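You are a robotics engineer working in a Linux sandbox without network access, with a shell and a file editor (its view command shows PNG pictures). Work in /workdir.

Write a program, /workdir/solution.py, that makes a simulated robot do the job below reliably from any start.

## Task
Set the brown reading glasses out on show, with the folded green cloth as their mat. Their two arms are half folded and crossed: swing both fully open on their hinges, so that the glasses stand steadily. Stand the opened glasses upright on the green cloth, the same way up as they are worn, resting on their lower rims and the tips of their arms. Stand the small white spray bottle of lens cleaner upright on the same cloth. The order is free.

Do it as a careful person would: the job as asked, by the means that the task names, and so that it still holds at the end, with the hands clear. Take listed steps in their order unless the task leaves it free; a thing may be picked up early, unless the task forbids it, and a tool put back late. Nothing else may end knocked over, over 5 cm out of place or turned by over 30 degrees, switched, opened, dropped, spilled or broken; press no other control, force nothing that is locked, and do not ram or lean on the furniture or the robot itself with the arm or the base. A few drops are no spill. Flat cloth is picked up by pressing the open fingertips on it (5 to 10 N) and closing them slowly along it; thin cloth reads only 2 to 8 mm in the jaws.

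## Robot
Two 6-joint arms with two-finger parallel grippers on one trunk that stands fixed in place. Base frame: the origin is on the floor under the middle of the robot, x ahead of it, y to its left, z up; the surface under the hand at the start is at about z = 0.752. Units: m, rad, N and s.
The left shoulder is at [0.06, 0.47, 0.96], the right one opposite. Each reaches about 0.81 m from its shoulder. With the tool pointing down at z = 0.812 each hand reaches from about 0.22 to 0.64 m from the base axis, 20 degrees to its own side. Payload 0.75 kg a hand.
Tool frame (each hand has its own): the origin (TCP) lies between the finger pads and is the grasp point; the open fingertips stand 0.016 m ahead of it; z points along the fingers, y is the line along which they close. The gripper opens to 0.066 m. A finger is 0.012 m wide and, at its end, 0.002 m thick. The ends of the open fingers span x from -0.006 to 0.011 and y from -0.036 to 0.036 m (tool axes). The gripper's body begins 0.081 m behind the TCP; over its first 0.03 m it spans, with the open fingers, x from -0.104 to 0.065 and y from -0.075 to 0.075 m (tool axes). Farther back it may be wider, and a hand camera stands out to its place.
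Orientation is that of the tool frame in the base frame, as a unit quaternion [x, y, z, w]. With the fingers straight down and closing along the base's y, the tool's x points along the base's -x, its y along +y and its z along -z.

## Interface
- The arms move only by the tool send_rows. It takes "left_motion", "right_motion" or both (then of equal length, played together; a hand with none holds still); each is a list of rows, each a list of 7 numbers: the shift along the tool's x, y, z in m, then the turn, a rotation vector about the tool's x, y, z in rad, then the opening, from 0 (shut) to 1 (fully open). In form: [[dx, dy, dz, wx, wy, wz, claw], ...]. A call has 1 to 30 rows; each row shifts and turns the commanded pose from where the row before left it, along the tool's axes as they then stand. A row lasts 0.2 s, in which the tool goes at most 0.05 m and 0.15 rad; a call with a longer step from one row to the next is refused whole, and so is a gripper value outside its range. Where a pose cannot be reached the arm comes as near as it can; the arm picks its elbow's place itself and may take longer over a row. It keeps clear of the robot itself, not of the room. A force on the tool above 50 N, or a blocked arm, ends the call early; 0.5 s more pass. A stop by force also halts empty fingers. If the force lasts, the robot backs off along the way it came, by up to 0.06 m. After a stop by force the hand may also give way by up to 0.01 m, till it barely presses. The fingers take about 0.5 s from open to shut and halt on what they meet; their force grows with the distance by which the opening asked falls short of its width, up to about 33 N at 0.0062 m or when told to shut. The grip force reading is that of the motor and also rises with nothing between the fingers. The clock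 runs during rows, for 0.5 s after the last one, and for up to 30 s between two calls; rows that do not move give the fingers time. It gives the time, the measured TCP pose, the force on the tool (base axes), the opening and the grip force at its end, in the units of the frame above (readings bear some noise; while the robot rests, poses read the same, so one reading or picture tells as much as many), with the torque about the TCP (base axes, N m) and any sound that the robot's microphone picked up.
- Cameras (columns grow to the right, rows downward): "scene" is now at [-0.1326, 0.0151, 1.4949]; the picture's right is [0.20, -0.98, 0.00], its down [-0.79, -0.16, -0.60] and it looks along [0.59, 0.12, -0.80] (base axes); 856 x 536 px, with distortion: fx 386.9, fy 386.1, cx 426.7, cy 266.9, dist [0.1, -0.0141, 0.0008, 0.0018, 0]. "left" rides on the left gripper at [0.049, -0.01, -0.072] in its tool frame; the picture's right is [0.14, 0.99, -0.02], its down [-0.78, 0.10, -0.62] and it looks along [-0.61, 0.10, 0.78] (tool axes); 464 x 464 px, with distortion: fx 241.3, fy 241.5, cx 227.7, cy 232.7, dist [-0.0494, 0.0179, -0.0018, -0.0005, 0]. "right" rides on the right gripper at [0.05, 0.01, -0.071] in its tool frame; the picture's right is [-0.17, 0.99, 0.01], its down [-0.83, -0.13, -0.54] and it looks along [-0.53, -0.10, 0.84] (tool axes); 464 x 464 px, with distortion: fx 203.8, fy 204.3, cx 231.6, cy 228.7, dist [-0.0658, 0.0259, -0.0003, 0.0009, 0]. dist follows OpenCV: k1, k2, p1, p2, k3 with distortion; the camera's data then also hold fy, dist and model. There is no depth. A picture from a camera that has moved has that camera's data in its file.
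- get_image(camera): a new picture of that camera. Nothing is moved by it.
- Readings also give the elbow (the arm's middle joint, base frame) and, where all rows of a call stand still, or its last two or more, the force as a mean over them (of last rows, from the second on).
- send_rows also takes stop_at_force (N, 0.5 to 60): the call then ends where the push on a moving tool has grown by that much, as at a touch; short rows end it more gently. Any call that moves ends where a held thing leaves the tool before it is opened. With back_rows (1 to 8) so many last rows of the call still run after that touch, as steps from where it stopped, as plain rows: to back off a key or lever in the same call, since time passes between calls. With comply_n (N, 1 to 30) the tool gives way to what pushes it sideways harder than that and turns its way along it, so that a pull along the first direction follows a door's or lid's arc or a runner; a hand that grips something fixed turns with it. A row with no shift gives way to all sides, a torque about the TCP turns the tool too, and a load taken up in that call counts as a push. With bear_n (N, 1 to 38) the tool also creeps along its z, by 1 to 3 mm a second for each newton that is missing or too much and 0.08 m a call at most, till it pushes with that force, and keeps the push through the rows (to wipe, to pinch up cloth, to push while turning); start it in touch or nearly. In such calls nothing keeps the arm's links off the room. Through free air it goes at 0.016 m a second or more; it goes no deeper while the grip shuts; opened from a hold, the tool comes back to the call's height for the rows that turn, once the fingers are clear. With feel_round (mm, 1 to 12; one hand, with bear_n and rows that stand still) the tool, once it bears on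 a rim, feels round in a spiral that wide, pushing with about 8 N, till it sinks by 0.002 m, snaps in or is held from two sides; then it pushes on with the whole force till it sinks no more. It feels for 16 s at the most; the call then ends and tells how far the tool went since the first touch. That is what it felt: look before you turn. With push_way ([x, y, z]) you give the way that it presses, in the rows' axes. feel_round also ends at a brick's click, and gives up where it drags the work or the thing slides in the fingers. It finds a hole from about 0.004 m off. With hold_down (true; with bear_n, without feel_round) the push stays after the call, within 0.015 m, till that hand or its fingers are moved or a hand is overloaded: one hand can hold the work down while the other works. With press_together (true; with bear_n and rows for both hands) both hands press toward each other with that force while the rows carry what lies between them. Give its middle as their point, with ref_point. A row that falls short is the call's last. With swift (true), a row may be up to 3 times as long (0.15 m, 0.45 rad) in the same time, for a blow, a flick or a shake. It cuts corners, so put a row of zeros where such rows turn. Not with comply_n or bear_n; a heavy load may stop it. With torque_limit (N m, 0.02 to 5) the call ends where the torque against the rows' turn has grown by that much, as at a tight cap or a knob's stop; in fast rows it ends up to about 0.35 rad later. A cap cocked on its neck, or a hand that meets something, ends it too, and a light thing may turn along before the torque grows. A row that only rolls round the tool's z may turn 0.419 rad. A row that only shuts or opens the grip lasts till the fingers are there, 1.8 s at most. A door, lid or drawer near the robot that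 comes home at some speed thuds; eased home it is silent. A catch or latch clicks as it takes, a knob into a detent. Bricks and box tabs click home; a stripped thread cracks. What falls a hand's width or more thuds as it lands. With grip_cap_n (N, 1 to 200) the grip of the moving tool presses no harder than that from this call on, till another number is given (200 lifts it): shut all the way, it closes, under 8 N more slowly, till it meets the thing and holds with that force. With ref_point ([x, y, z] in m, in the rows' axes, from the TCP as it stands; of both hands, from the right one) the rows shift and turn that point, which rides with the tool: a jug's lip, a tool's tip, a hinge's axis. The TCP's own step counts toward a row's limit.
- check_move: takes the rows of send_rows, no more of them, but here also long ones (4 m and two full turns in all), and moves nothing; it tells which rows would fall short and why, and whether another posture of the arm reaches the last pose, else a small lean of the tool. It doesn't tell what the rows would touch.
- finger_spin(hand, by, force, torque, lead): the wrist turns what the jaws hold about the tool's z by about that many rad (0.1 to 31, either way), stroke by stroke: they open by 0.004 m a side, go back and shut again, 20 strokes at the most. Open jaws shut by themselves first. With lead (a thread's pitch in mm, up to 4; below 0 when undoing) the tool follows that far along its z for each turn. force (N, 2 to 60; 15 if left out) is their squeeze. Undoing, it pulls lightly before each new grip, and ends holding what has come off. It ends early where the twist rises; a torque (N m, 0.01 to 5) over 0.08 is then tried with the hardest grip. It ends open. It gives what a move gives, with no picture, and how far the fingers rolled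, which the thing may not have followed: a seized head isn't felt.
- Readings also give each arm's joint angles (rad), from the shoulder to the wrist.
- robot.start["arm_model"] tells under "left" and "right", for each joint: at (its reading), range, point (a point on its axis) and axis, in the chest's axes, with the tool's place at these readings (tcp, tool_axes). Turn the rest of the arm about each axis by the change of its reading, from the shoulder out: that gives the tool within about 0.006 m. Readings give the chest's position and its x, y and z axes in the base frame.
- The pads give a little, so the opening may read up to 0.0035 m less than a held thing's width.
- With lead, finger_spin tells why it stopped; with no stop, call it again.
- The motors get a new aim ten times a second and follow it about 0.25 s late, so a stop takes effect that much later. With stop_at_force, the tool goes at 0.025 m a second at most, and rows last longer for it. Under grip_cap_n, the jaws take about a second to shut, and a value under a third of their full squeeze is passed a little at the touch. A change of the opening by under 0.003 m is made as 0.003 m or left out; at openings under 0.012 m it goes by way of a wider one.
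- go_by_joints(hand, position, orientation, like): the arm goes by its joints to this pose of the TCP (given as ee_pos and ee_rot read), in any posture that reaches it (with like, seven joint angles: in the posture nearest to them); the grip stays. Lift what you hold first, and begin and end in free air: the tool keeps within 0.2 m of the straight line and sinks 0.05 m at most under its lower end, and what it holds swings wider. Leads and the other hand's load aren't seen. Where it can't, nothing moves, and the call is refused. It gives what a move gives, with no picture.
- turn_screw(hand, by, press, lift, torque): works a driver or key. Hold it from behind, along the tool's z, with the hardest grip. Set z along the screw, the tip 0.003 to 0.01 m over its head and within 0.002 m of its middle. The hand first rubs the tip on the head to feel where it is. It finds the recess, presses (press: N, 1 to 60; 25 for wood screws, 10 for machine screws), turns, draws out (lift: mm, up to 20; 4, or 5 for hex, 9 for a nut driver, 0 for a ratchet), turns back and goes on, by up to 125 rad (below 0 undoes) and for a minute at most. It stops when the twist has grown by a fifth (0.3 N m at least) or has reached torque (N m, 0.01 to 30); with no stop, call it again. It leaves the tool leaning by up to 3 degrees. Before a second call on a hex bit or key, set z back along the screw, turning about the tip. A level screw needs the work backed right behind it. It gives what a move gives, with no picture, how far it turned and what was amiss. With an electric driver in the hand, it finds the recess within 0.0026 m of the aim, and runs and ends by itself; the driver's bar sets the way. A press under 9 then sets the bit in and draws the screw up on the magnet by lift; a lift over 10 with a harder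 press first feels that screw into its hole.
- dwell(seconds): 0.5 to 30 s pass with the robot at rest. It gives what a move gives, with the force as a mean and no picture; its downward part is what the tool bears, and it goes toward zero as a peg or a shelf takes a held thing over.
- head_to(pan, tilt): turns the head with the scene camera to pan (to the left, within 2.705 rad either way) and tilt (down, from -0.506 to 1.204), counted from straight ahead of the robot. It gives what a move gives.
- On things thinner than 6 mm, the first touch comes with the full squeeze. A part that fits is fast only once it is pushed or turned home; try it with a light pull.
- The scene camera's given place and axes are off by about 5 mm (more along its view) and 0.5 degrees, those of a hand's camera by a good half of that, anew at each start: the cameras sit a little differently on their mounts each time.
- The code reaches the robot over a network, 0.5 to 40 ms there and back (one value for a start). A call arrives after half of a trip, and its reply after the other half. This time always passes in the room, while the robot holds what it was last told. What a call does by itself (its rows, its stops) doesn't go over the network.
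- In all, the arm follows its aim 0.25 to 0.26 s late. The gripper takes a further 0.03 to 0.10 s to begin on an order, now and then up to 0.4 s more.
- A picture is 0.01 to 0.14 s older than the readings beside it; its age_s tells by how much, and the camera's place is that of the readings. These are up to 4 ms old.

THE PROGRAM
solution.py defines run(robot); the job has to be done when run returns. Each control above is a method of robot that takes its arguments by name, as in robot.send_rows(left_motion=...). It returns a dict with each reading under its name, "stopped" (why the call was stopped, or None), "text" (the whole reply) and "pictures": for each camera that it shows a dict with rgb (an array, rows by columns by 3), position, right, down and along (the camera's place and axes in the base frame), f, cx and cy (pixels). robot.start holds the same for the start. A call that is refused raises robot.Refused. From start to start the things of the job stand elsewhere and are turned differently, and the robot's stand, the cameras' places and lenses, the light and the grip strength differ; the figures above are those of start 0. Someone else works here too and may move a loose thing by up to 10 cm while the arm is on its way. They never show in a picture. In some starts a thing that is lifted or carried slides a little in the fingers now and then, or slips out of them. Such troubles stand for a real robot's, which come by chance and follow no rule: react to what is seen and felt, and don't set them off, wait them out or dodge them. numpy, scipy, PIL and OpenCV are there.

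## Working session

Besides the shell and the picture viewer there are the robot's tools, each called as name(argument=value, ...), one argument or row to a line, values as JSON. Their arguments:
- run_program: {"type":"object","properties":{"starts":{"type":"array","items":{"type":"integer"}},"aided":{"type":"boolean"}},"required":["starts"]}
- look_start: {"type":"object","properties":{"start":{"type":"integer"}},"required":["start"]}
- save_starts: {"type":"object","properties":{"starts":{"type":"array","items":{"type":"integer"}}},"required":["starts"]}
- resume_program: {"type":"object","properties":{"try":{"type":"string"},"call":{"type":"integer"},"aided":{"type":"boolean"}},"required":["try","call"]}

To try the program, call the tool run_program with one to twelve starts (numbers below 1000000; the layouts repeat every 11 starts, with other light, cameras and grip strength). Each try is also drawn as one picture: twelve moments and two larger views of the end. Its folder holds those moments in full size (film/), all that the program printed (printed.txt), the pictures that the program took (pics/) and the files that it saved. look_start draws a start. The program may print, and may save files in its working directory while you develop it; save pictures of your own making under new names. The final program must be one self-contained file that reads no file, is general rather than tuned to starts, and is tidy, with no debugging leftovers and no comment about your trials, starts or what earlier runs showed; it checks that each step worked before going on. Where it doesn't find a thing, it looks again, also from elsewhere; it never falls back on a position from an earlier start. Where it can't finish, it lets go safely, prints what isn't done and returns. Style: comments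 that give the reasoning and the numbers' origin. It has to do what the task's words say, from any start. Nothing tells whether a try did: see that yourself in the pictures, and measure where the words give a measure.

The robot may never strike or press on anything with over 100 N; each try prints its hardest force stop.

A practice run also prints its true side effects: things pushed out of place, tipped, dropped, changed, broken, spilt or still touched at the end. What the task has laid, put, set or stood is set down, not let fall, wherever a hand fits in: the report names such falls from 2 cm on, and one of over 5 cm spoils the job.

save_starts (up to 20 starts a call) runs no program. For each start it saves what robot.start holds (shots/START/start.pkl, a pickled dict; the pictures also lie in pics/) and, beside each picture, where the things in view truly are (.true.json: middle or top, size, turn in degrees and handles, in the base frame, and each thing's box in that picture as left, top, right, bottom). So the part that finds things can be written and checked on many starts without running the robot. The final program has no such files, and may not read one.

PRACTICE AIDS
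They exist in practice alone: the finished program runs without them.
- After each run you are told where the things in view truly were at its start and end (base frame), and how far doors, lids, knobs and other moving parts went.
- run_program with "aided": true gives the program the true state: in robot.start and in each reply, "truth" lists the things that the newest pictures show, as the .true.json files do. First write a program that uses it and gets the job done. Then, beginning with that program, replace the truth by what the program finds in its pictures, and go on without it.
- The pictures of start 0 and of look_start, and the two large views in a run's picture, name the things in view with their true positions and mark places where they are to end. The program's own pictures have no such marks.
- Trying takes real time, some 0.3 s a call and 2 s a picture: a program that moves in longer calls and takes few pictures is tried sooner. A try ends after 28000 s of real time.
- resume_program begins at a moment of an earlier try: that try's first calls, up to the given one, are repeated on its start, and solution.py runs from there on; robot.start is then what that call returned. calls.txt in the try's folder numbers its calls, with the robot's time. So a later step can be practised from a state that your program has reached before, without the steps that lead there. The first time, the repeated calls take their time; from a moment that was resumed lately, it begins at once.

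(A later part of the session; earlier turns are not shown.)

View /workdir/v/m0.png

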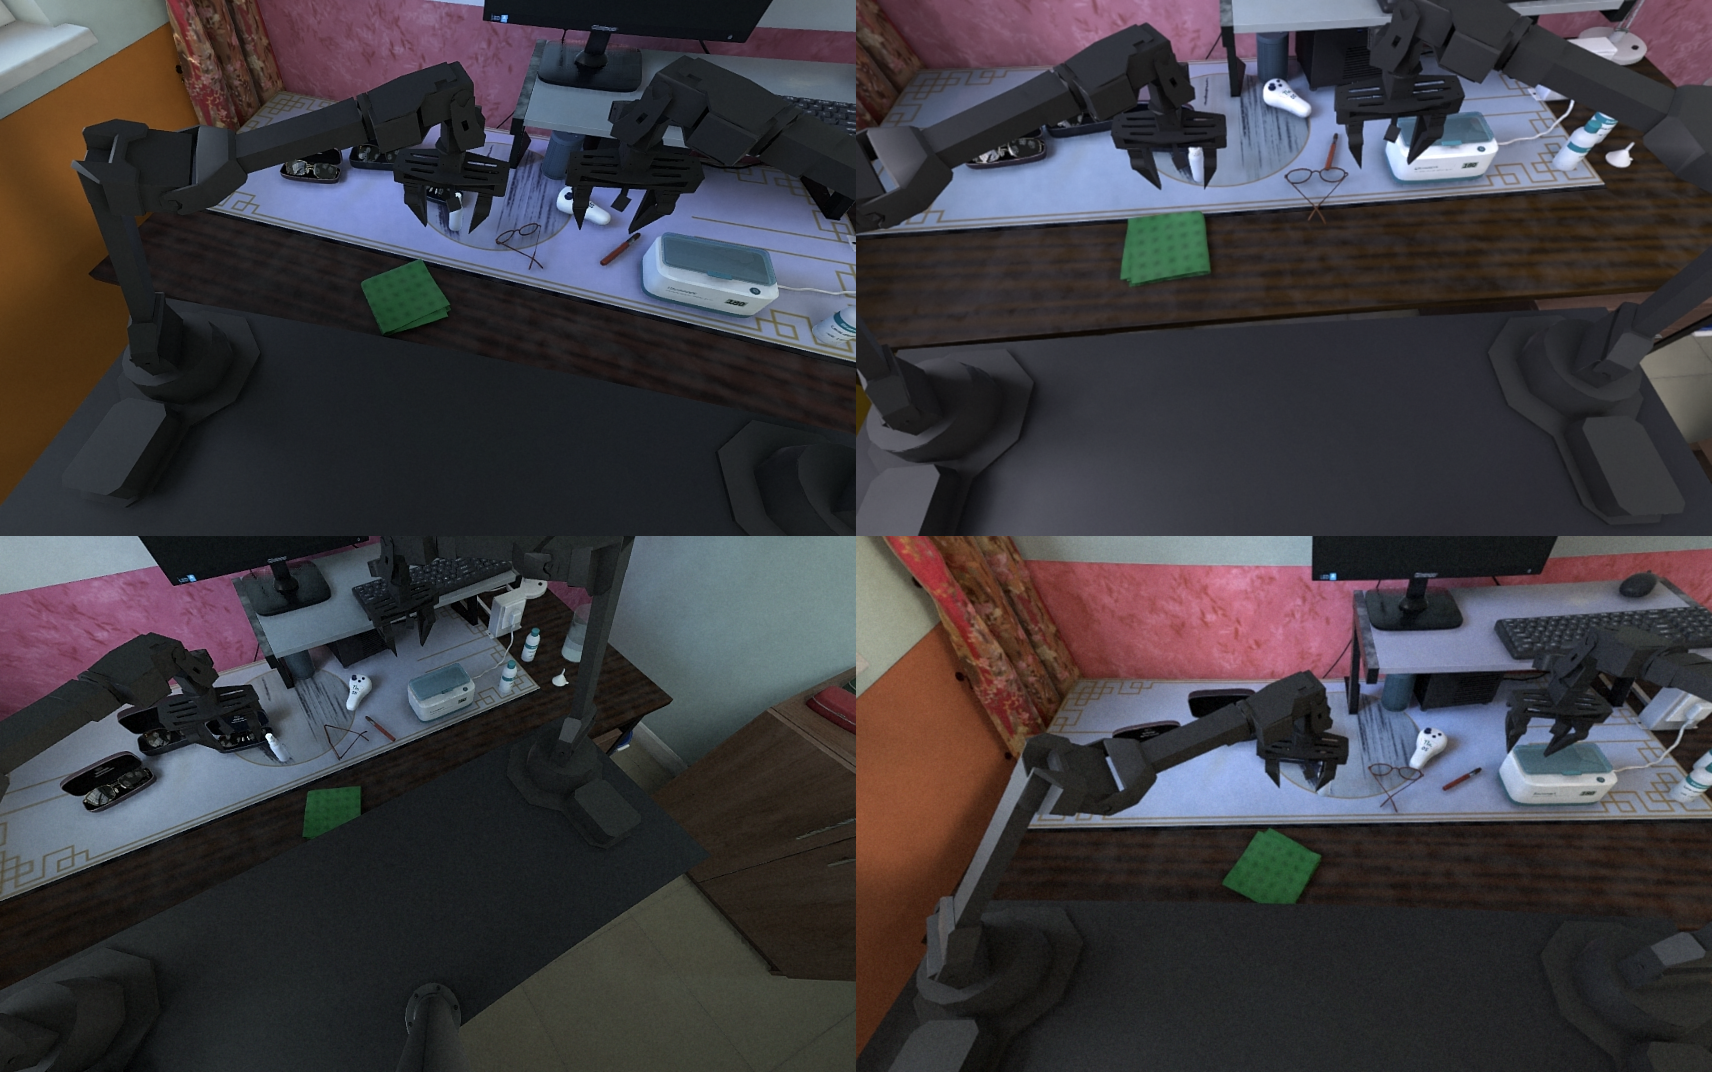

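View /workdir/v/m1.png

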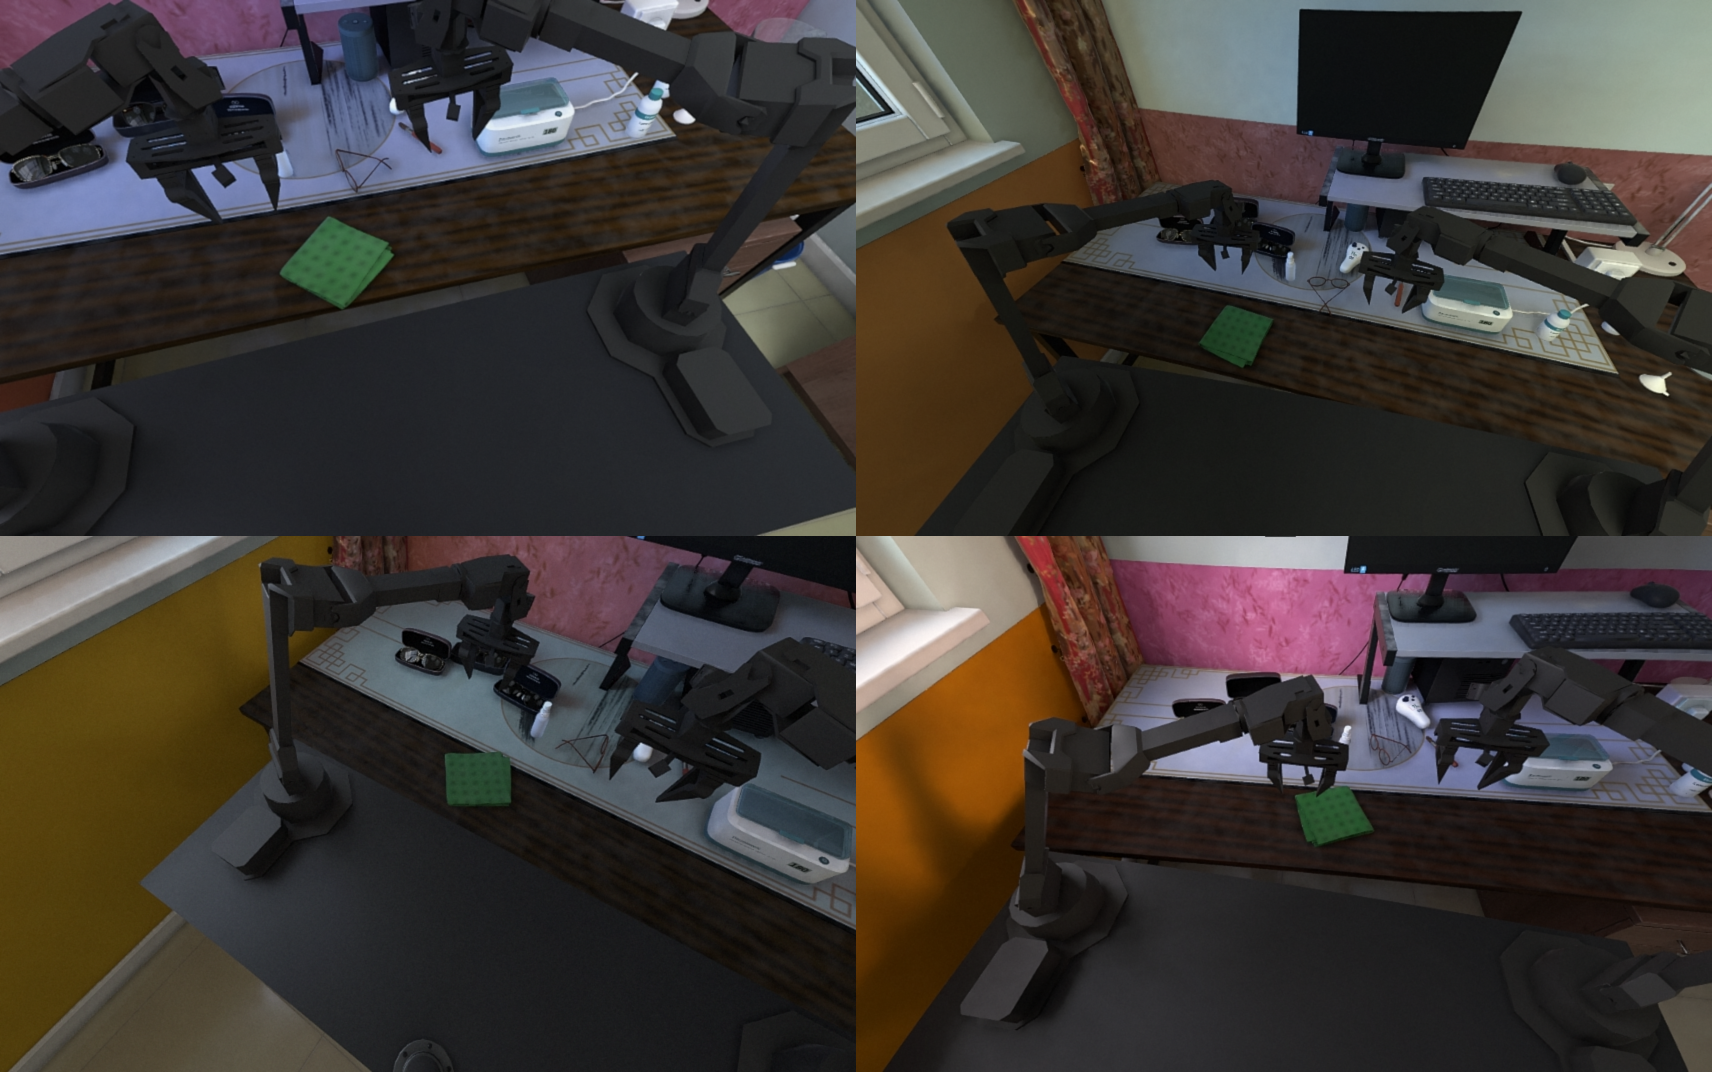

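View /workdir/v/m2.png

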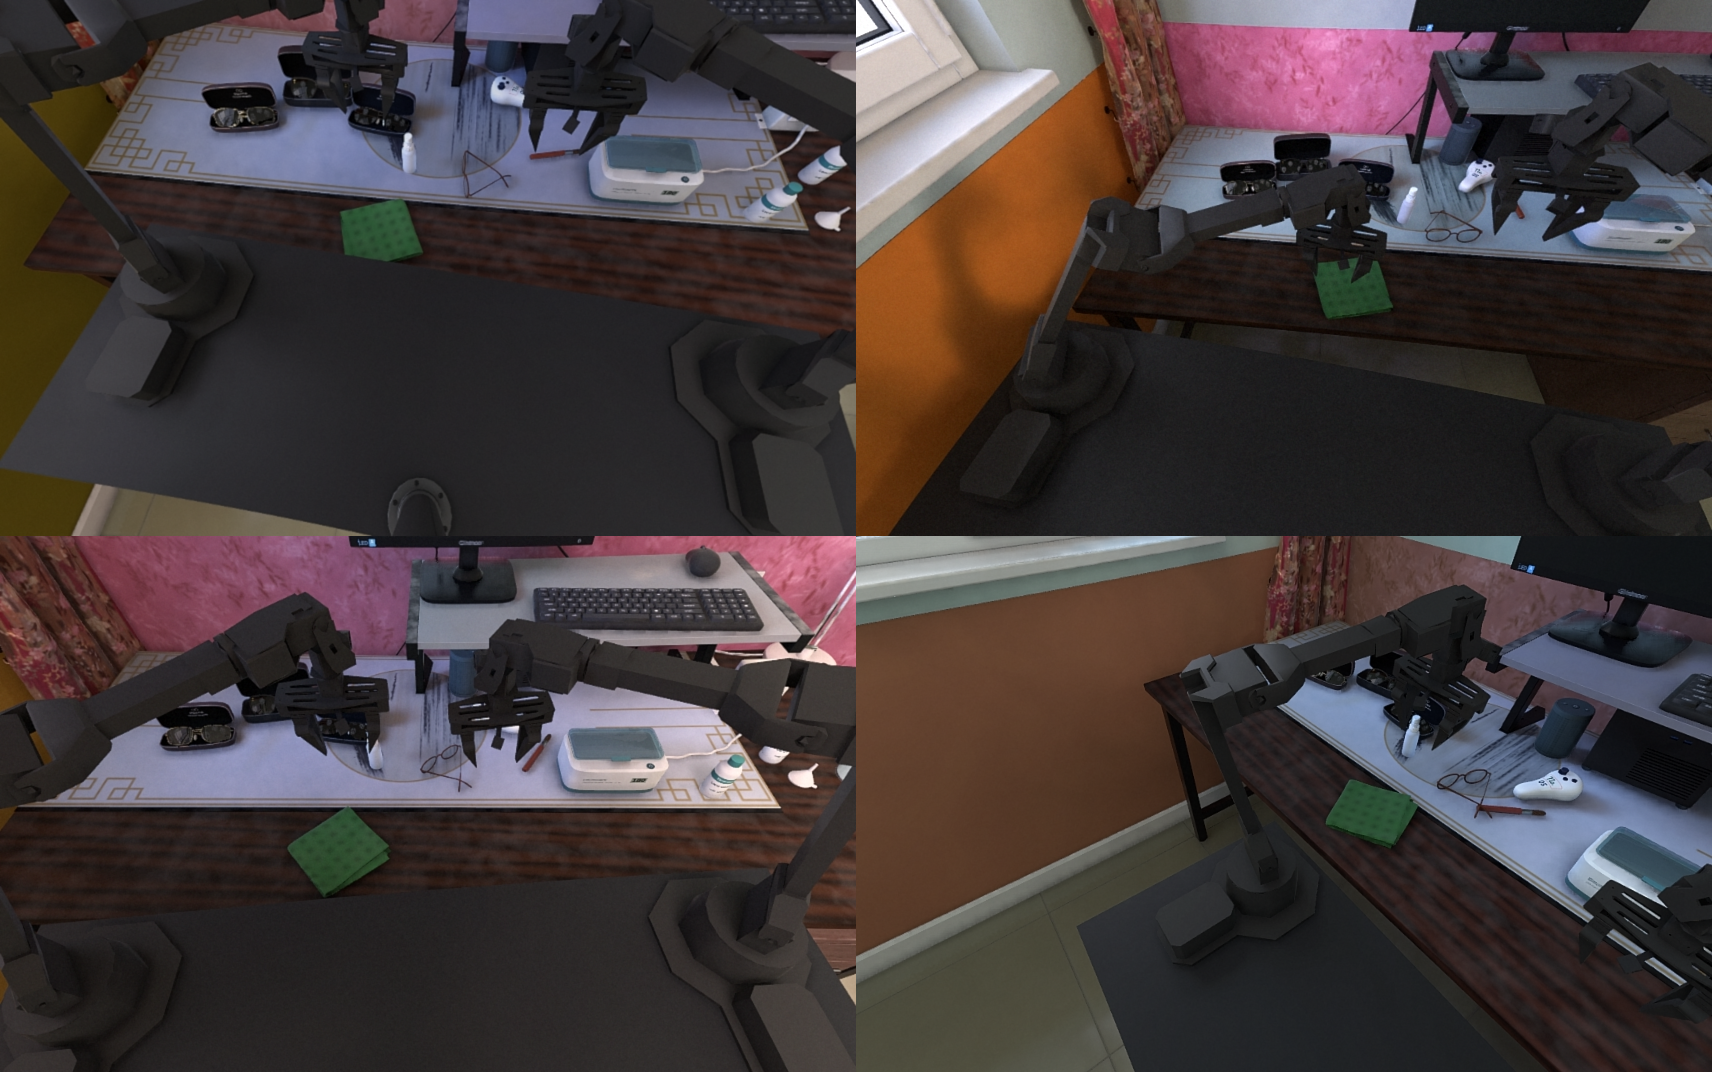

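```bash
cd /workdir; python3 -c "
import json,pickle,glob
for s in range(20):
    try: d=pickle.load(open(f'shots/{s}/start.pkl','rb'))
    except: continue
    T={}
    for f in glob.glob(f'shots/{s}/pics/*.true.json'):
        for t in json.load(open(f))['things']: T[t['name']]=t
    print('==',s,d['left_ee_pos'],d['right_ee_pos'],d['head pan, tilt'],d['chest position'], d['pictures']['scene']['position'])
    for n,t in T.items():
        if 'glasses' in n or 'cloth' in n or n=='spray bottle':
            t=dict(t); t.pop('box',None); t.pop('moves',None); t.pop('name'); print('  ',n[-12:],t)
    print('  others',[(n,t['centre'][:2]) for n,t in T.items() if not('reading glasses' in n or 'cloth' in n or 'spray' in n or 'cleaner ' in n)])
" | cut -c1-260
```

```text
== 0 [0.281, 0.0732, 1.065] [0.3174, -0.1573, 1.0674] [0.199, 0.93] [-0.0002, 0.0003, 0.96] [-0.1326  0.0151  1.4949]
    left temple {'centre': [0.476, -0.09, 0.773], 'handles': [[0.474, -0.096, 0.778]], 'axis': [-0.02, -0.01, 1.0], 'pivot': [0.502, -0.02, 0.782], 'now': 34.4, 'shut_open': [84.0, 0.0]}
   right temple {'centre': [0.496, -0.111, 0.774], 'handles': [[0.49, -0.111, 0.778]], 'axis': [0.02, 0.01, -1.0], 'pivot': [0.571, -0.12, 0.782], 'now': 40.0, 'shut_open': [88.0, 0.0]}
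   ding glasses {'centre': [0.54, -0.067, 0.774], 'size': [0.127, 0.013, 0.04], 'yaw': 124.0, 'tilt': 1, 'foot_top_z': [0.754, 0.795]}
   eaning cloth {'centre': [0.316, 0.161, 0.762], 'corners': [[0.428, 0.152, 0.758], [0.339, 0.271, 0.766], [0.205, 0.171, 0.766], [0.293, 0.052, 0.766]], 'top_z': 0.772}
   spray bottle {'centre': [0.553, 0.088, 0.795], 'size': [0.032, 0.032, 0.083], 'yaw': -130.0, 'tilt': 0, 'foot_top_z': [0.754, 0.837]}
  others [('lens brush', [0.556, -0.31]), ('ultrasonic cleaner', [0.477, -0.446]), ('thumb stick', [0.669, -0.18])]
== 1 [0.335, 0.1148, 1.0417] [0.3031, -0.1826, 1.094] [-0.066, 0.99] [-0.0, 0.0, 0.9602] [-0.135  -0.0048  1.4905]
    left temple {'centre': [0.476, -0.118, 0.814], 'handles': [[0.47, -0.121, 0.819]], 'axis': [-0.04, 0.0, 1.0], 'pivot': [0.55, -0.069, 0.825], 'now': 33.6, 'shut_open': [84.0, 0.0]}
   right temple {'centre': [0.483, -0.151, 0.814], 'handles': [[0.477, -0.147, 0.82]], 'axis': [0.04, 0.0, -1.0], 'pivot': [0.548, -0.212, 0.825], 'now': 40.9, 'shut_open': [88.0, 0.0]}
   ding glasses {'centre': [0.554, -0.14, 0.816], 'size': [0.15, 0.015, 0.048], 'yaw': 89.0, 'tilt': 2, 'foot_top_z': [0.792, 0.84]}
   eaning cloth {'centre': [0.39, 0.196, 0.801], 'corners': [[0.478, 0.117, 0.797], [0.459, 0.292, 0.796], [0.303, 0.276, 0.805], [0.322, 0.101, 0.805]], 'top_z': 0.812}
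   spray bottle {'centre': [0.594, 0.129, 0.836], 'size': [0.034, 0.034, 0.087], 'yaw': -115.0, 'tilt': 0, 'foot_top_z': [0.792, 0.88]}
  others []
== 2 [0.4037, 0.1075, 0.9335] [0.4473, -0.3061, 0.9698] [-0.513, 1.096] [-0.0, -0.0001, 0.9601] [-0.1504 -0.0318  1.4832]
    left temple {'centre': [0.473, -0.133, 0.704], 'handles': [[0.476, -0.138, 0.709]], 'axis': [0.0, -0.03, 1.0], 'pivot': [0.429, -0.066, 0.713], 'now': 34.8, 'shut_open': [84.0, 0.0]}
   right temple {'centre': [0.502, -0.129, 0.705], 'handles': [[0.498, -0.134, 0.709]], 'axis': [0.0, 0.03, -1.0], 'pivot': [0.558, -0.072, 0.713], 'now': 40.7, 'shut_open': [88.0, 0.0]}
   ding glasses {'centre': [0.494, -0.064, 0.705], 'size': [0.135, 0.014, 0.043], 'yaw': 177.0, 'tilt': 1, 'foot_top_z': [0.683, 0.727]}
   eaning cloth {'centre': [0.292, 0.019, 0.691], 'corners': [[0.391, 0.048, 0.695], [0.251, 0.113, 0.694], [0.194, -0.011, 0.695], [0.334, -0.076, 0.694]], 'top_z': 0.7}
   spray bottle {'centre': [0.53, 0.073, 0.722], 'size': [0.03, 0.03, 0.077], 'yaw': -113.0, 'tilt': 0, 'foot_top_z': [0.684, 0.76]}
   y sunglasses {'centre': [0.64, 0.146, 0.699], 'size': [0.147, 0.017, 0.039], 'yaw': -102.0, 'tilt': 62, 'foot_top_z': [0.678, 0.72]}
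  others [('ultrasonic cleaner', [0.488, -0.425]), ('keyboard', [0.66, -0.498]), ('lens brush', [0.491, -0.211]), ('monitor power button', [0.761, -0.342]), ('upper controller button', [0.662, -0.243]), ('grey sunglasses', [0.64, 0.146]), ('lower controller bu
== 3 [0.353, 0.0226, 0.9644] [0.4392, -0.4024, 0.9798] [0.024, 0.901] [0.0001, 0.0001, 0.96] [-0.1293  0.0019  1.4972]
    left temple {'centre': [0.502, -0.178, 0.766], 'handles': [[0.495, -0.181, 0.771]], 'axis': [-0.03, 0.0, 1.0], 'pivot': [0.575, -0.14, 0.776], 'now': 35.8, 'shut_open': [84.0, 0.0]}
   right temple {'centre': [0.502, -0.206, 0.767], 'handles': [[0.498, -0.202, 0.772]], 'axis': [0.03, 0.0, -1.0], 'pivot': [0.553, -0.272, 0.776], 'now': 41.8, 'shut_open': [88.0, 0.0]}
   ding glasses {'centre': [0.569, -0.207, 0.767], 'size': [0.14, 0.014, 0.045], 'yaw': 80.0, 'tilt': 1, 'foot_top_z': [0.745, 0.79]}
   eaning cloth {'centre': [0.296, 0.078, 0.753], 'corners': [[0.404, 0.106, 0.757], [0.256, 0.182, 0.757], [0.188, 0.05, 0.757], [0.337, -0.026, 0.757]], 'top_z': 0.763}
   spray bottle {'centre': [0.518, -0.028, 0.786], 'size': [0.032, 0.032, 0.083], 'yaw': -103.0, 'tilt': 0, 'foot_top_z': [0.745, 0.828]}
   y sunglasses {'centre': [0.651, 0.061, 0.761], 'size': [0.159, 0.019, 0.042], 'yaw': -97.0, 'tilt': 63, 'foot_top_z': [0.738, 0.784]}
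  others [('lens brush', [0.567, -0.378]), ('ultrasonic cleaner', [0.546, -0.569]), ('lower controller button', [0.678, -0.316]), ('upper controller button', [0.685, -0.331]), ('game controller', [0.653, -0.296]), ('thumb stick', [0.697, -0.303]), ('grey sungl
== 4 [0.2651, 0.117, 1.084] [0.3112, -0.1694, 1.0948] [-0.246, 1.021] [-0.0002, 0.0001, 0.96] [-0.139  -0.017   1.4883]
    left temple {'centre': [0.576, -0.081, 0.811], 'handles': [[0.58, -0.086, 0.816]], 'axis': [0.01, -0.02, 1.0], 'pivot': [0.514, -0.029, 0.82], 'now': 34.7, 'shut_open': [84.0, 0.0]}
   right temple {'centre': [0.603, -0.07, 0.811], 'handles': [[0.601, -0.076, 0.816]], 'axis': [-0.01, 0.02, -1.0], 'pivot': [0.641, 0.002, 0.82], 'now': 40.7, 'shut_open': [88.0, 0.0]}
   ding glasses {'centre': [0.577, -0.009, 0.812], 'size': [0.137, 0.014, 0.044], 'yaw': -166.0, 'tilt': 1, 'foot_top_z': [0.79, 0.834]}
   eaning cloth {'centre': [0.348, 0.046, 0.798], 'corners': [[0.466, 0.054, 0.802], [0.354, 0.165, 0.803], [0.229, 0.038, 0.802], [0.342, -0.073, 0.803]], 'top_z': 0.809}
   spray bottle {'centre': [0.627, 0.13, 0.834], 'size': [0.034, 0.034, 0.088], 'yaw': -114.0, 'tilt': 0, 'foot_top_z': [0.79, 0.878]}
  others []
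== 5 [0.3922, 0.2507, 0.9819] [0.3325, -0.1212, 1.0033] [0.18, 0.752] [-0.0001, 0.0, 0.96] [-0.123   0.0152  1.5093]
    left temple {'centre': [0.5, 0.02, 0.777], 'handles': [[0.494, 0.017, 0.782]], 'axis': [-0.02, 0.0, 1.0], 'pivot': [0.563, 0.072, 0.786], 'now': 34.8, 'shut_open': [84.0, 0.0]}
   right temple {'centre': [0.507, -0.009, 0.777], 'handles': [[0.501, -0.006, 0.782]], 'axis': [0.02, 0.0, -1.0], 'pivot': [0.571, -0.06, 0.786], 'now': 40.8, 'shut_open': [88.0, 0.0]}
   ding glasses {'centre': [0.572, 0.006, 0.778], 'size': [0.139, 0.014, 0.044], 'yaw': 94.0, 'tilt': 1, 'foot_top_z': [0.756, 0.8]}
   eaning cloth {'centre': [0.348, 0.244, 0.764], 'corners': [[0.445, 0.299, 0.768], [0.281, 0.334, 0.767], [0.251, 0.189, 0.768], [0.414, 0.154, 0.767]], 'top_z': 0.774}
   spray bottle {'centre': [0.594, 0.134, 0.797], 'size': [0.032, 0.032, 0.083], 'yaw': -110.0, 'tilt': 0, 'foot_top_z': [0.756, 0.839]}
   y sunglasses {'centre': [0.722, 0.235, 0.772], 'size': [0.159, 0.019, 0.042], 'yaw': -103.0, 'tilt': 63, 'foot_top_z': [0.749, 0.795]}
   glasses case {'centre': [0.716, 0.237, 0.766], 'size': [0.168, 0.06, 0.02], 'yaw': -102.0, 'tilt': 0, 'foot_top_z': [0.756, 0.776]}
   ses case lid {'centre': [0.767, 0.226, 0.803], 'handles': [[0.762, 0.227, 0.837]], 'axis': [0.21, 0.98, 0.0], 'pivot': [0.746, 0.231, 0.776], 'now': 100.0, 'shut_open': [0.0, 100.0]}
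  others [('lens brush', [0.604, -0.222]), ('grey sunglasses', [0.722, 0.235]), ('blue glasses case', [0.716, 0.237]), ('ultrasonic cleaner', [0.544, -0.379]), ('blue glasses case lid', [0.767, 0.226])]
== 7 [0.4307, 0.2393, 0.9906] [0.2758, -0.0894, 1.0558] [0.559, 1.021] [0.0001, 0.0001, 0.9599] [-0.1475  0.0372  1.4882]
    left temple {'centre': [0.588, 0.023, 0.767], 'handles': [[0.584, 0.028, 0.772]], 'axis': [0.0, 0.03, 1.0], 'pivot': [0.639, -0.036, 0.776], 'now': 35.4, 'shut_open': [84.0, 0.0]}
   right temple {'centre': [0.562, 0.016, 0.767], 'handles': [[0.565, 0.021, 0.772]], 'axis': [0.0, -0.03, -1.0], 'pivot': [0.514, -0.046, 0.776], 'now': 41.4, 'shut_open': [88.0, 0.0]}
   ding glasses {'centre': [0.577, -0.046, 0.768], 'size': [0.132, 0.013, 0.042], 'yaw': 5.0, 'tilt': 1, 'foot_top_z': [0.747, 0.789]}
   eaning cloth {'centre': [0.363, 0.185, 0.755], 'corners': [[0.47, 0.152, 0.753], [0.383, 0.295, 0.759], [0.256, 0.219, 0.759], [0.342, 0.076, 0.759]], 'top_z': 0.767}
   spray bottle {'centre': [0.58, 0.12, 0.788], 'size': [0.032, 0.032, 0.083], 'yaw': -119.0, 'tilt': 0, 'foot_top_z': [0.747, 0.83]}
   y sunglasses {'centre': [0.683, 0.212, 0.763], 'size': [0.159, 0.019, 0.042], 'yaw': -101.0, 'tilt': 63, 'foot_top_z': [0.74, 0.786]}
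   glasses case {'centre': [0.677, 0.214, 0.757], 'size': [0.168, 0.06, 0.02], 'yaw': -100.0, 'tilt': 0, 'foot_top_z': [0.747, 0.767]}
   ses case lid {'centre': [0.729, 0.205, 0.794], 'handles': [[0.723, 0.205, 0.829]], 'axis': [0.17, 0.98, 0.0], 'pivot': [0.708, 0.208, 0.767], 'now': 100.0, 'shut_open': [0.0, 100.0]}
   k sunglasses {'centre': [0.772, 0.389, 0.768], 'size': [0.166, 0.02, 0.058], 'yaw': -87.0, 'tilt': 57, 'foot_top_z': [0.74, 0.796]}
   glasses case {'centre': [0.764, 0.391, 0.762], 'size': [0.182, 0.072, 0.031], 'yaw': -85.0, 'tilt': 0, 'foot_top_z': [0.747, 0.778]}
   r sunglasses {'centre': [0.669, 0.547, 0.764], 'size': [0.159, 0.019, 0.044], 'yaw': -86.0, 'tilt': 53, 'foot_top_z': [0.74, 0.787]}
  others [('grey sunglasses', [0.683, 0.212]), ('blue glasses case', [0.677, 0.214]), ('blue glasses case lid', [0.729, 0.205]), ('black sunglasses', [0.772, 0.389]), ('black glasses case', [0.764, 0.391]), ('silver sunglasses', [0.669, 0.547])]
== 8 [0.2878, 0.0379, 1.0372] [0.3329, -0.2537, 1.0626] [0.157, 0.901] [-0.0001, -0.0002, 0.96] [-0.1303  0.0122  1.4972]
    left temple {'centre': [0.685, -0.25, 0.823], 'handles': [[0.69, -0.254, 0.827]], 'axis': [0.01, -0.02, 1.0], 'pivot': [0.615, -0.211, 0.832], 'now': 34.9, 'shut_open': [84.0, 0.0]}
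   right temple {'centre': [0.708, -0.234, 0.823], 'handles': [[0.708, -0.24, 0.828]], 'axis': [-0.01, 0.02, -1.0], 'pivot': [0.733, -0.157, 0.832], 'now': 41.0, 'shut_open': [88.0, 0.0]}
   ding glasses {'centre': [0.672, -0.18, 0.823], 'size': [0.135, 0.014, 0.043], 'yaw': -155.0, 'tilt': 1, 'foot_top_z': [0.802, 0.845]}
   eaning cloth {'centre': [0.41, -0.047, 0.81], 'corners': [[0.518, -0.095, 0.808], [0.445, 0.066, 0.814], [0.302, 0.001, 0.815], [0.375, -0.16, 0.814]], 'top_z': 0.822}
   spray bottle {'centre': [0.644, -0.068, 0.846], 'size': [0.034, 0.034, 0.088], 'yaw': -122.0, 'tilt': 0, 'foot_top_z': [0.802, 0.889]}
  others []
== 9 [0.3672, 0.2006, 1.0241] [0.3307, -0.1265, 1.0346] [0.192, 1.117] [-0.0001, -0.0, 0.9599] [-0.1447  0.0121  1.4819]
    left temple {'centre': [0.471, -0.064, 0.762], 'handles': [[0.475, -0.069, 0.767]], 'axis': [0.0, -0.02, 1.0], 'pivot': [0.411, -0.008, 0.771], 'now': 33.8, 'shut_open': [84.0, 0.0]}
   right temple {'centre': [0.498, -0.052, 0.762], 'handles': [[0.496, -0.058, 0.767]], 'axis': [0.0, 0.02, -1.0], 'pivot': [0.541, 0.019, 0.771], 'now': 41.3, 'shut_open': [88.0, 0.0]}
   ding glasses {'centre': [0.475, 0.01, 0.762], 'size': [0.139, 0.014, 0.044], 'yaw': -169.0, 'tilt': 1, 'foot_top_z': [0.74, 0.785]}
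   eaning cloth {'centre': [0.285, 0.186, 0.748], 'corners': [[0.389, 0.145, 0.745], [0.313, 0.294, 0.752], [0.181, 0.227, 0.753], [0.257, 0.078, 0.752]], 'top_z': 0.759}
   spray bottle {'centre': [0.487, 0.153, 0.782], 'size': [0.032, 0.032, 0.083], 'yaw': -88.0, 'tilt': 0, 'foot_top_z': [0.74, 0.823]}
   y sunglasses {'centre': [0.617, 0.253, 0.757], 'size': [0.159, 0.019, 0.042], 'yaw': -95.0, 'tilt': 63, 'foot_top_z': [0.734, 0.78]}
   glasses case {'centre': [0.61, 0.254, 0.75], 'size': [0.168, 0.06, 0.02], 'yaw': -94.0, 'tilt': 0, 'foot_top_z': [0.74, 0.76]}
   ses case lid {'centre': [0.663, 0.251, 0.788], 'handles': [[0.657, 0.251, 0.822]], 'axis': [0.06, 1.0, 0.0], 'pivot': [0.642, 0.252, 0.761], 'now': 100.0, 'shut_open': [0.0, 100.0]}
  others [('grey sunglasses', [0.617, 0.253]), ('blue glasses case', [0.61, 0.254]), ('blue glasses case lid', [0.663, 0.251]), ('lens brush', [0.593, -0.203]), ('ultrasonic cleaner', [0.532, -0.38])]
== 10 [0.2898, -0.0018, 1.0009] [0.3177, -0.2728, 1.1292] [0.187, 0.871] [0.0001, -0.0, 0.9601] [-0.129   0.0147  1.4996]
    left temple {'centre': [0.691, -0.321, 0.826], 'handles': [[0.696, -0.316, 0.831]], 'axis': [0.03, 0.0, 1.0], 'pivot': [0.633, -0.391, 0.836], 'now': 41.6, 'shut_open': [84.0, 0.0]}
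   right temple {'centre': [0.693, -0.29, 0.826], 'handles': [[0.7, -0.292, 0.831]], 'axis': [-0.03, 0.0, -1.0], 'pivot': [0.613, -0.245, 0.836], 'now': 35.6, 'shut_open': [88.0, 0.0]}
   ding glasses {'centre': [0.617, -0.319, 0.827], 'size': [0.155, 0.016, 0.049], 'yaw': -82.0, 'tilt': 1, 'foot_top_z': [0.802, 0.852]}
   eaning cloth {'centre': [0.404, -0.058, 0.811], 'corners': [[0.509, -0.117, 0.815], [0.45, 0.052, 0.815], [0.3, 0.0, 0.815], [0.359, -0.169, 0.815]], 'top_z': 0.822}
   spray bottle {'centre': [0.681, -0.195, 0.847], 'size': [0.034, 0.034, 0.089], 'yaw': -91.0, 'tilt': 0, 'foot_top_z': [0.802, 0.891]}
  others []
== 11 [0.3397, 0.1017, 1.0407] [0.3255, -0.1386, 1.0061] [-0.08, 0.929] [0.0002, -0.0001, 0.96] [-0.1312 -0.0061  1.495 ]
    left temple {'centre': [0.476, -0.09, 0.773], 'handles': [[0.474, -0.096, 0.778]], 'axis': [-0.02, -0.01, 1.0], 'pivot': [0.502, -0.02, 0.782], 'now': 34.4, 'shut_open': [84.0, 0.0]}
   right temple {'centre': [0.496, -0.11, 0.774], 'handles': [[0.49, -0.11, 0.778]], 'axis': [0.02, 0.01, -1.0], 'pivot': [0.571, -0.12, 0.782], 'now': 40.4, 'shut_open': [88.0, 0.0]}
   ding glasses {'centre': [0.54, -0.067, 0.774], 'size': [0.127, 0.013, 0.04], 'yaw': 124.0, 'tilt': 1, 'foot_top_z': [0.754, 0.795]}
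   eaning cloth {'centre': [0.316, 0.161, 0.762], 'corners': [[0.428, 0.152, 0.758], [0.339, 0.271, 0.766], [0.205, 0.171, 0.766], [0.293, 0.052, 0.766]], 'top_z': 0.772}
   spray bottle {'centre': [0.553, 0.088, 0.795], 'size': [0.032, 0.032, 0.083], 'yaw': -130.0, 'tilt': 0, 'foot_top_z': [0.754, 0.837]}
   y sunglasses {'centre': [0.665, 0.164, 0.77], 'size': [0.159, 0.019, 0.042], 'yaw': -104.0, 'tilt': 63, 'foot_top_z': [0.747, 0.793]}
   glasses case {'centre': [0.659, 0.167, 0.764], 'size': [0.168, 0.06, 0.02], 'yaw': -103.0, 'tilt': 0, 'foot_top_z': [0.754, 0.774]}
   ses case lid {'centre': [0.71, 0.155, 0.802], 'handles': [[0.705, 0.156, 0.836]], 'axis': [0.23, 0.97, 0.0], 'pivot': [0.689, 0.16, 0.774], 'now': 100.0, 'shut_open': [0.0, 100.0]}
  others [('lens brush', [0.556, -0.31]), ('thumb stick', [0.669, -0.18]), ('ultrasonic cleaner', [0.477, -0.446]), ('game controller', [0.664, -0.224]), ('grey sunglasses', [0.665, 0.164]), ('blue glasses case', [0.659, 0.167]), ('blue glasses case lid', [0.7
== 12 [0.3335, 0.1182, 1.0091] [0.3411, -0.2416, 1.0179] [0.127, 0.958] [0.0001, -0.0001, 0.96] [-0.1333  0.0095  1.4929]
    left temple {'centre': [0.432, -0.123, 0.731], 'handles': [[0.426, -0.126, 0.736]], 'axis': [-0.04, 0.0, 1.0], 'pivot': [0.496, -0.076, 0.741], 'now': 41.7, 'shut_open': [84.0, 0.0]}
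   right temple {'centre': [0.423, -0.148, 0.731], 'handles': [[0.418, -0.144, 0.736]], 'axis': [0.04, 0.0, -1.0], 'pivot': [0.481, -0.203, 0.741], 'now': 35.9, 'shut_open': [88.0, 0.0]}
   ding glasses {'centre': [0.493, -0.14, 0.733], 'size': [0.135, 0.014, 0.043], 'yaw': 83.0, 'tilt': 2, 'foot_top_z': [0.711, 0.754]}
   eaning cloth {'centre': [0.364, 0.158, 0.719], 'corners': [[0.442, 0.087, 0.716], [0.425, 0.244, 0.715], [0.286, 0.229, 0.723], [0.302, 0.072, 0.722]], 'top_z': 0.729}
   spray bottle {'centre': [0.544, 0.096, 0.751], 'size': [0.03, 0.03, 0.079], 'yaw': -115.0, 'tilt': 0, 'foot_top_z': [0.711, 0.79]}
   y sunglasses {'centre': [0.663, 0.189, 0.727], 'size': [0.15, 0.018, 0.04], 'yaw': -98.0, 'tilt': 62, 'foot_top_z': [0.705, 0.748]}
   glasses case {'centre': [0.657, 0.191, 0.721], 'size': [0.159, 0.057, 0.019], 'yaw': -97.0, 'tilt': 0, 'foot_top_z': [0.711, 0.73]}
  others [('ultrasonic cleaner', [0.549, -0.405]), ('lens brush', [0.604, -0.192]), ('grey sunglasses', [0.663, 0.189]), ('blue glasses case', [0.657, 0.191]), ('keyboard', [0.742, -0.448])]
== 13 [0.3484, 0.063, 0.9674] [0.4823, -0.254, 0.9207] [-0.215, 0.894] [0.0, 0.0, 0.96] [-0.1307 -0.0166  1.4978]
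    left temple {'centre': [0.472, -0.133, 0.704], 'handles': [[0.475, -0.138, 0.709]], 'axis': [0.0, -0.02, 1.0], 'pivot': [0.429, -0.065, 0.713], 'now': 33.9, 'shut_open': [84.0, 0.0]}
   right temple {'centre': [0.502, -0.128, 0.705], 'handles': [[0.498, -0.133, 0.709]], 'axis': [0.0, 0.02, -1.0], 'pivot': [0.558, -0.071, 0.713], 'now': 40.9, 'shut_open': [88.0, 0.0]}
   ding glasses {'centre': [0.494, -0.063, 0.705], 'size': [0.135, 0.014, 0.043], 'yaw': 177.0, 'tilt': 1, 'foot_top_z': [0.683, 0.727]}
   eaning cloth {'centre': [0.292, 0.019, 0.691], 'corners': [[0.391, 0.048, 0.695], [0.251, 0.113, 0.694], [0.194, -0.011, 0.695], [0.334, -0.076, 0.694]], 'top_z': 0.7}
   spray bottle {'centre': [0.53, 0.073, 0.722], 'size': [0.03, 0.03, 0.077], 'yaw': -113.0, 'tilt': 0, 'foot_top_z': [0.684, 0.76]}
  others [('lens brush', [0.491, -0.211]), ('lower controller button', [0.659, -0.228]), ('upper controller button', [0.662, -0.243]), ('ultrasonic cleaner', [0.488, -0.425]), ('thumb stick', [0.678, -0.22]), ('game controller', [0.64, -0.204]), ('keyboard', [
== 14 [0.3536, 0.0118, 0.9824] [0.4019, -0.3519, 1.0326] [0.0, 0.815] [-0.0001, -0.0, 0.9601] [-0.1247 -0.      1.504 ]
    left temple {'centre': [0.605, -0.222, 0.809], 'handles': [[0.598, -0.225, 0.814]], 'axis': [-0.02, 0.0, 1.0], 'pivot': [0.679, -0.176, 0.818], 'now': 41.4, 'shut_open': [84.0, 0.0]}
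   right temple {'centre': [0.594, -0.25, 0.809], 'handles': [[0.588, -0.246, 0.814]], 'axis': [0.02, 0.0, -1.0], 'pivot': [0.653, -0.315, 0.818], 'now': 35.4, 'shut_open': [88.0, 0.0]}
   ding glasses {'centre': [0.671, -0.246, 0.809], 'size': [0.148, 0.015, 0.047], 'yaw': 79.0, 'tilt': 1, 'foot_top_z': [0.786, 0.833]}
   eaning cloth {'centre': [0.383, 0.053, 0.794], 'corners': [[0.498, 0.083, 0.799], [0.341, 0.163, 0.798], [0.269, 0.024, 0.799], [0.426, -0.057, 0.798]], 'top_z': 0.805}
   spray bottle {'centre': [0.646, -0.08, 0.83], 'size': [0.034, 0.034, 0.088], 'yaw': -97.0, 'tilt': 0, 'foot_top_z': [0.786, 0.873]}
   y sunglasses {'centre': [0.758, 0.035, 0.803], 'size': [0.168, 0.02, 0.045], 'yaw': -97.0, 'tilt': 62, 'foot_top_z': [0.779, 0.827]}
   glasses case {'centre': [0.751, 0.037, 0.796], 'size': [0.177, 0.064, 0.021], 'yaw': -95.0, 'tilt': 0, 'foot_top_z': [0.786, 0.807]}
  others [('lens brush', [0.671, -0.427]), ('ultrasonic cleaner', [0.647, -0.63]), ('grey sunglasses', [0.758, 0.035]), ('blue glasses case', [0.751, 0.037]), ('game controller', [0.764, -0.34])]
== 15 [0.3329, 0.1186, 0.983] [0.3793, -0.1745, 0.9668] [-0.295, 1.18] [-0.0001, -0.0001, 0.9599] [-0.1507 -0.0171  1.4781]
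    left temple {'centre': [0.487, -0.036, 0.714], 'handles': [[0.491, -0.04, 0.718]], 'axis': [0.01, -0.03, 1.0], 'pivot': [0.428, 0.005, 0.722], 'now': 41.6, 'shut_open': [84.0, 0.0]}
   right temple {'centre': [0.51, -0.035, 0.714], 'handles': [[0.509, -0.04, 0.718]], 'axis': [-0.01, 0.03, -1.0], 'pivot': [0.54, 0.03, 0.722], 'now': 36.3, 'shut_open': [88.0, 0.0]}
   ding glasses {'centre': [0.483, 0.022, 0.714], 'size': [0.12, 0.012, 0.038], 'yaw': -168.0, 'tilt': 1, 'foot_top_z': [0.695, 0.734]}
   eaning cloth {'centre': [0.281, 0.071, 0.703], 'corners': [[0.385, 0.078, 0.706], [0.286, 0.176, 0.707], [0.176, 0.064, 0.706], [0.275, -0.033, 0.707]], 'top_z': 0.712}
   spray bottle {'centre': [0.526, 0.144, 0.734], 'size': [0.03, 0.03, 0.078], 'yaw': -114.0, 'tilt': 0, 'foot_top_z': [0.695, 0.773]}
   y sunglasses {'centre': [0.653, 0.225, 0.711], 'size': [0.149, 0.017, 0.04], 'yaw': -100.0, 'tilt': 62, 'foot_top_z': [0.689, 0.732]}
  others [('lens brush', [0.557, -0.144]), ('ultrasonic cleaner', [0.516, -0.358]), ('lower controller button', [0.716, -0.177]), ('game controller', [0.695, -0.155]), ('thumb stick', [0.735, -0.166]), ('keyboard', [0.708, -0.458]), ('grey sunglasses', [0.653,
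== 16 [0.4217, 0.2708, 1.0086] [0.2772, -0.0854, 1.0717] [0.476, 0.805] [0.0, 0.0001, 0.9602] [-0.1333  0.0379  1.505 ]
    left temple {'centre': [0.498, 0.021, 0.777], 'handles': [[0.493, 0.018, 0.782]], 'axis': [-0.02, 0.0, 1.0], 'pivot': [0.563, 0.073, 0.786], 'now': 34.8, 'shut_open': [84.0, 0.0]}
   right temple {'centre': [0.505, -0.008, 0.777], 'handles': [[0.499, -0.005, 0.782]], 'axis': [0.02, 0.0, -1.0], 'pivot': [0.569, -0.06, 0.786], 'now': 40.3, 'shut_open': [88.0, 0.0]}
   ding glasses {'centre': [0.571, 0.007, 0.778], 'size': [0.139, 0.014, 0.044], 'yaw': 93.0, 'tilt': 1, 'foot_top_z': [0.756, 0.8]}
   eaning cloth {'centre': [0.348, 0.244, 0.764], 'corners': [[0.445, 0.299, 0.768], [0.281, 0.334, 0.767], [0.251, 0.189, 0.768], [0.414, 0.154, 0.767]], 'top_z': 0.774}
   spray bottle {'centre': [0.594, 0.134, 0.797], 'size': [0.032, 0.032, 0.083], 'yaw': -110.0, 'tilt': 0, 'foot_top_z': [0.756, 0.839]}
   y sunglasses {'centre': [0.722, 0.235, 0.772], 'size': [0.159, 0.019, 0.042], 'yaw': -103.0, 'tilt': 63, 'foot_top_z': [0.749, 0.795]}
   glasses case {'centre': [0.716, 0.237, 0.766], 'size': [0.168, 0.06, 0.02], 'yaw': -102.0, 'tilt': 0, 'foot_top_z': [0.756, 0.776]}
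   ses case lid {'centre': [0.767, 0.226, 0.803], 'handles': [[0.762, 0.227, 0.837]], 'axis': [0.21, 0.98, 0.0], 'pivot': [0.746, 0.231, 0.776], 'now': 100.0, 'shut_open': [0.0, 100.0]}
  others [('grey sunglasses', [0.722, 0.235]), ('blue glasses case', [0.716, 0.237]), ('blue glasses case lid', [0.767, 0.226])]
== 17 [0.3555, 0.4095, 1.1035] [0.2894, 0.0095, 0.9933] [0.915, 0.777] [0.0, 0.0001, 0.9602] [-0.1556  0.0668  1.5073]
    left temple {'centre': [0.589, 0.388, 0.82], 'handles': [[0.59, 0.381, 0.825]], 'axis': [-0.01, -0.02, 1.0], 'pivot': [0.568, 0.472, 0.83], 'now': 35.0, 'shut_open': [84.0, 0.0]}
   right temple {'centre': [0.619, 0.381, 0.82], 'handles': [[0.614, 0.377, 0.826]], 'axis': [0.01, 0.02, -1.0], 'pivot': [0.697, 0.419, 0.83], 'now': 40.8, 'shut_open': [88.0, 0.0]}
   ding glasses {'centre': [0.635, 0.45, 0.821], 'size': [0.146, 0.015, 0.047], 'yaw': 158.0, 'tilt': 1, 'foot_top_z': [0.798, 0.845]}
   eaning cloth {'centre': [0.394, 0.513, 0.807], 'corners': [[0.505, 0.469, 0.804], [0.424, 0.629, 0.811], [0.282, 0.557, 0.811], [0.363, 0.397, 0.811]], 'top_z': 0.818}
   spray bottle {'centre': [0.634, 0.621, 0.842], 'size': [0.034, 0.034, 0.089], 'yaw': -101.0, 'tilt': 0, 'foot_top_z': [0.798, 0.887]}
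  others [('ultrasonic cleaner', [0.621, 0.045]), ('refill cap', [0.573, -0.198]), ('refill bottle', [0.573, -0.198]), ('lens brush', [0.655, 0.324])]
== 18 [0.3539, 0.0056, 0.9741] [0.2788, -0.3962, 1.0871] [-0.698, 0.997] [-0.0, 0.0001, 0.96] [-0.1519 -0.0462  1.4901]
    left temple {'centre': [0.621, -0.326, 0.801], 'handles': [[0.617, -0.321, 0.806]], 'axis': [0.0, 0.03, 1.0], 'pivot': [0.68, -0.383, 0.81], 'now': 41.8, 'shut_open': [84.0, 0.0]}
   right temple {'centre': [0.595, -0.323, 0.801], 'handles': [[0.597, -0.317, 0.806]], 'axis': [0.0, -0.03, -1.0], 'pivot': [0.549, -0.39, 0.81], 'now': 36.3, 'shut_open': [88.0, 0.0]}
   ding glasses {'centre': [0.615, -0.392, 0.802], 'size': [0.137, 0.014, 0.044], 'yaw': 3.0, 'tilt': 1, 'foot_top_z': [0.78, 0.824]}
   eaning cloth {'centre': [0.391, -0.152, 0.789], 'corners': [[0.503, -0.186, 0.787], [0.412, -0.037, 0.793], [0.28, -0.117, 0.793], [0.369, -0.266, 0.793]], 'top_z': 0.801}
   spray bottle {'centre': [0.617, -0.219, 0.824], 'size': [0.033, 0.033, 0.087], 'yaw': -119.0, 'tilt': 0, 'foot_top_z': [0.78, 0.867]}
   y sunglasses {'centre': [0.726, -0.124, 0.797], 'size': [0.166, 0.019, 0.044], 'yaw': -101.0, 'tilt': 62, 'foot_top_z': [0.773, 0.821]}
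   glasses case {'centre': [0.719, -0.122, 0.791], 'size': [0.175, 0.063, 0.021], 'yaw': -100.0, 'tilt': 0, 'foot_top_z': [0.78, 0.801]}
  others [('grey sunglasses', [0.726, -0.124]), ('blue glasses case', [0.719, -0.122])]
== 19 [0.3463, 0.0766, 1.0295] [0.4045, -0.3199, 1.064] [-0.106, 0.874] [0.0, 0.0002, 0.9601] [-0.1283 -0.0083  1.4992]
    left temple {'centre': [0.687, -0.251, 0.823], 'handles': [[0.692, -0.255, 0.827]], 'axis': [0.01, -0.02, 1.0], 'pivot': [0.617, -0.212, 0.832], 'now': 34.7, 'shut_open': [84.0, 0.0]}
   right temple {'centre': [0.711, -0.234, 0.823], 'handles': [[0.71, -0.241, 0.827]], 'axis': [-0.01, 0.02, -1.0], 'pivot': [0.734, -0.157, 0.832], 'now': 40.4, 'shut_open': [88.0, 0.0]}
   ding glasses {'centre': [0.673, -0.18, 0.823], 'size': [0.135, 0.014, 0.043], 'yaw': -155.0, 'tilt': 1, 'foot_top_z': [0.802, 0.845]}
   eaning cloth {'centre': [0.41, -0.047, 0.81], 'corners': [[0.518, -0.095, 0.808], [0.445, 0.066, 0.814], [0.302, 0.001, 0.815], [0.375, -0.16, 0.814]], 'top_z': 0.822}
   spray bottle {'centre': [0.644, -0.068, 0.846], 'size': [0.034, 0.034, 0.088], 'yaw': -122.0, 'tilt': 0, 'foot_top_z': [0.802, 0.889]}
  others [('lens brush', [0.712, -0.367]), ('ultrasonic cleaner', [0.653, -0.616])]
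```

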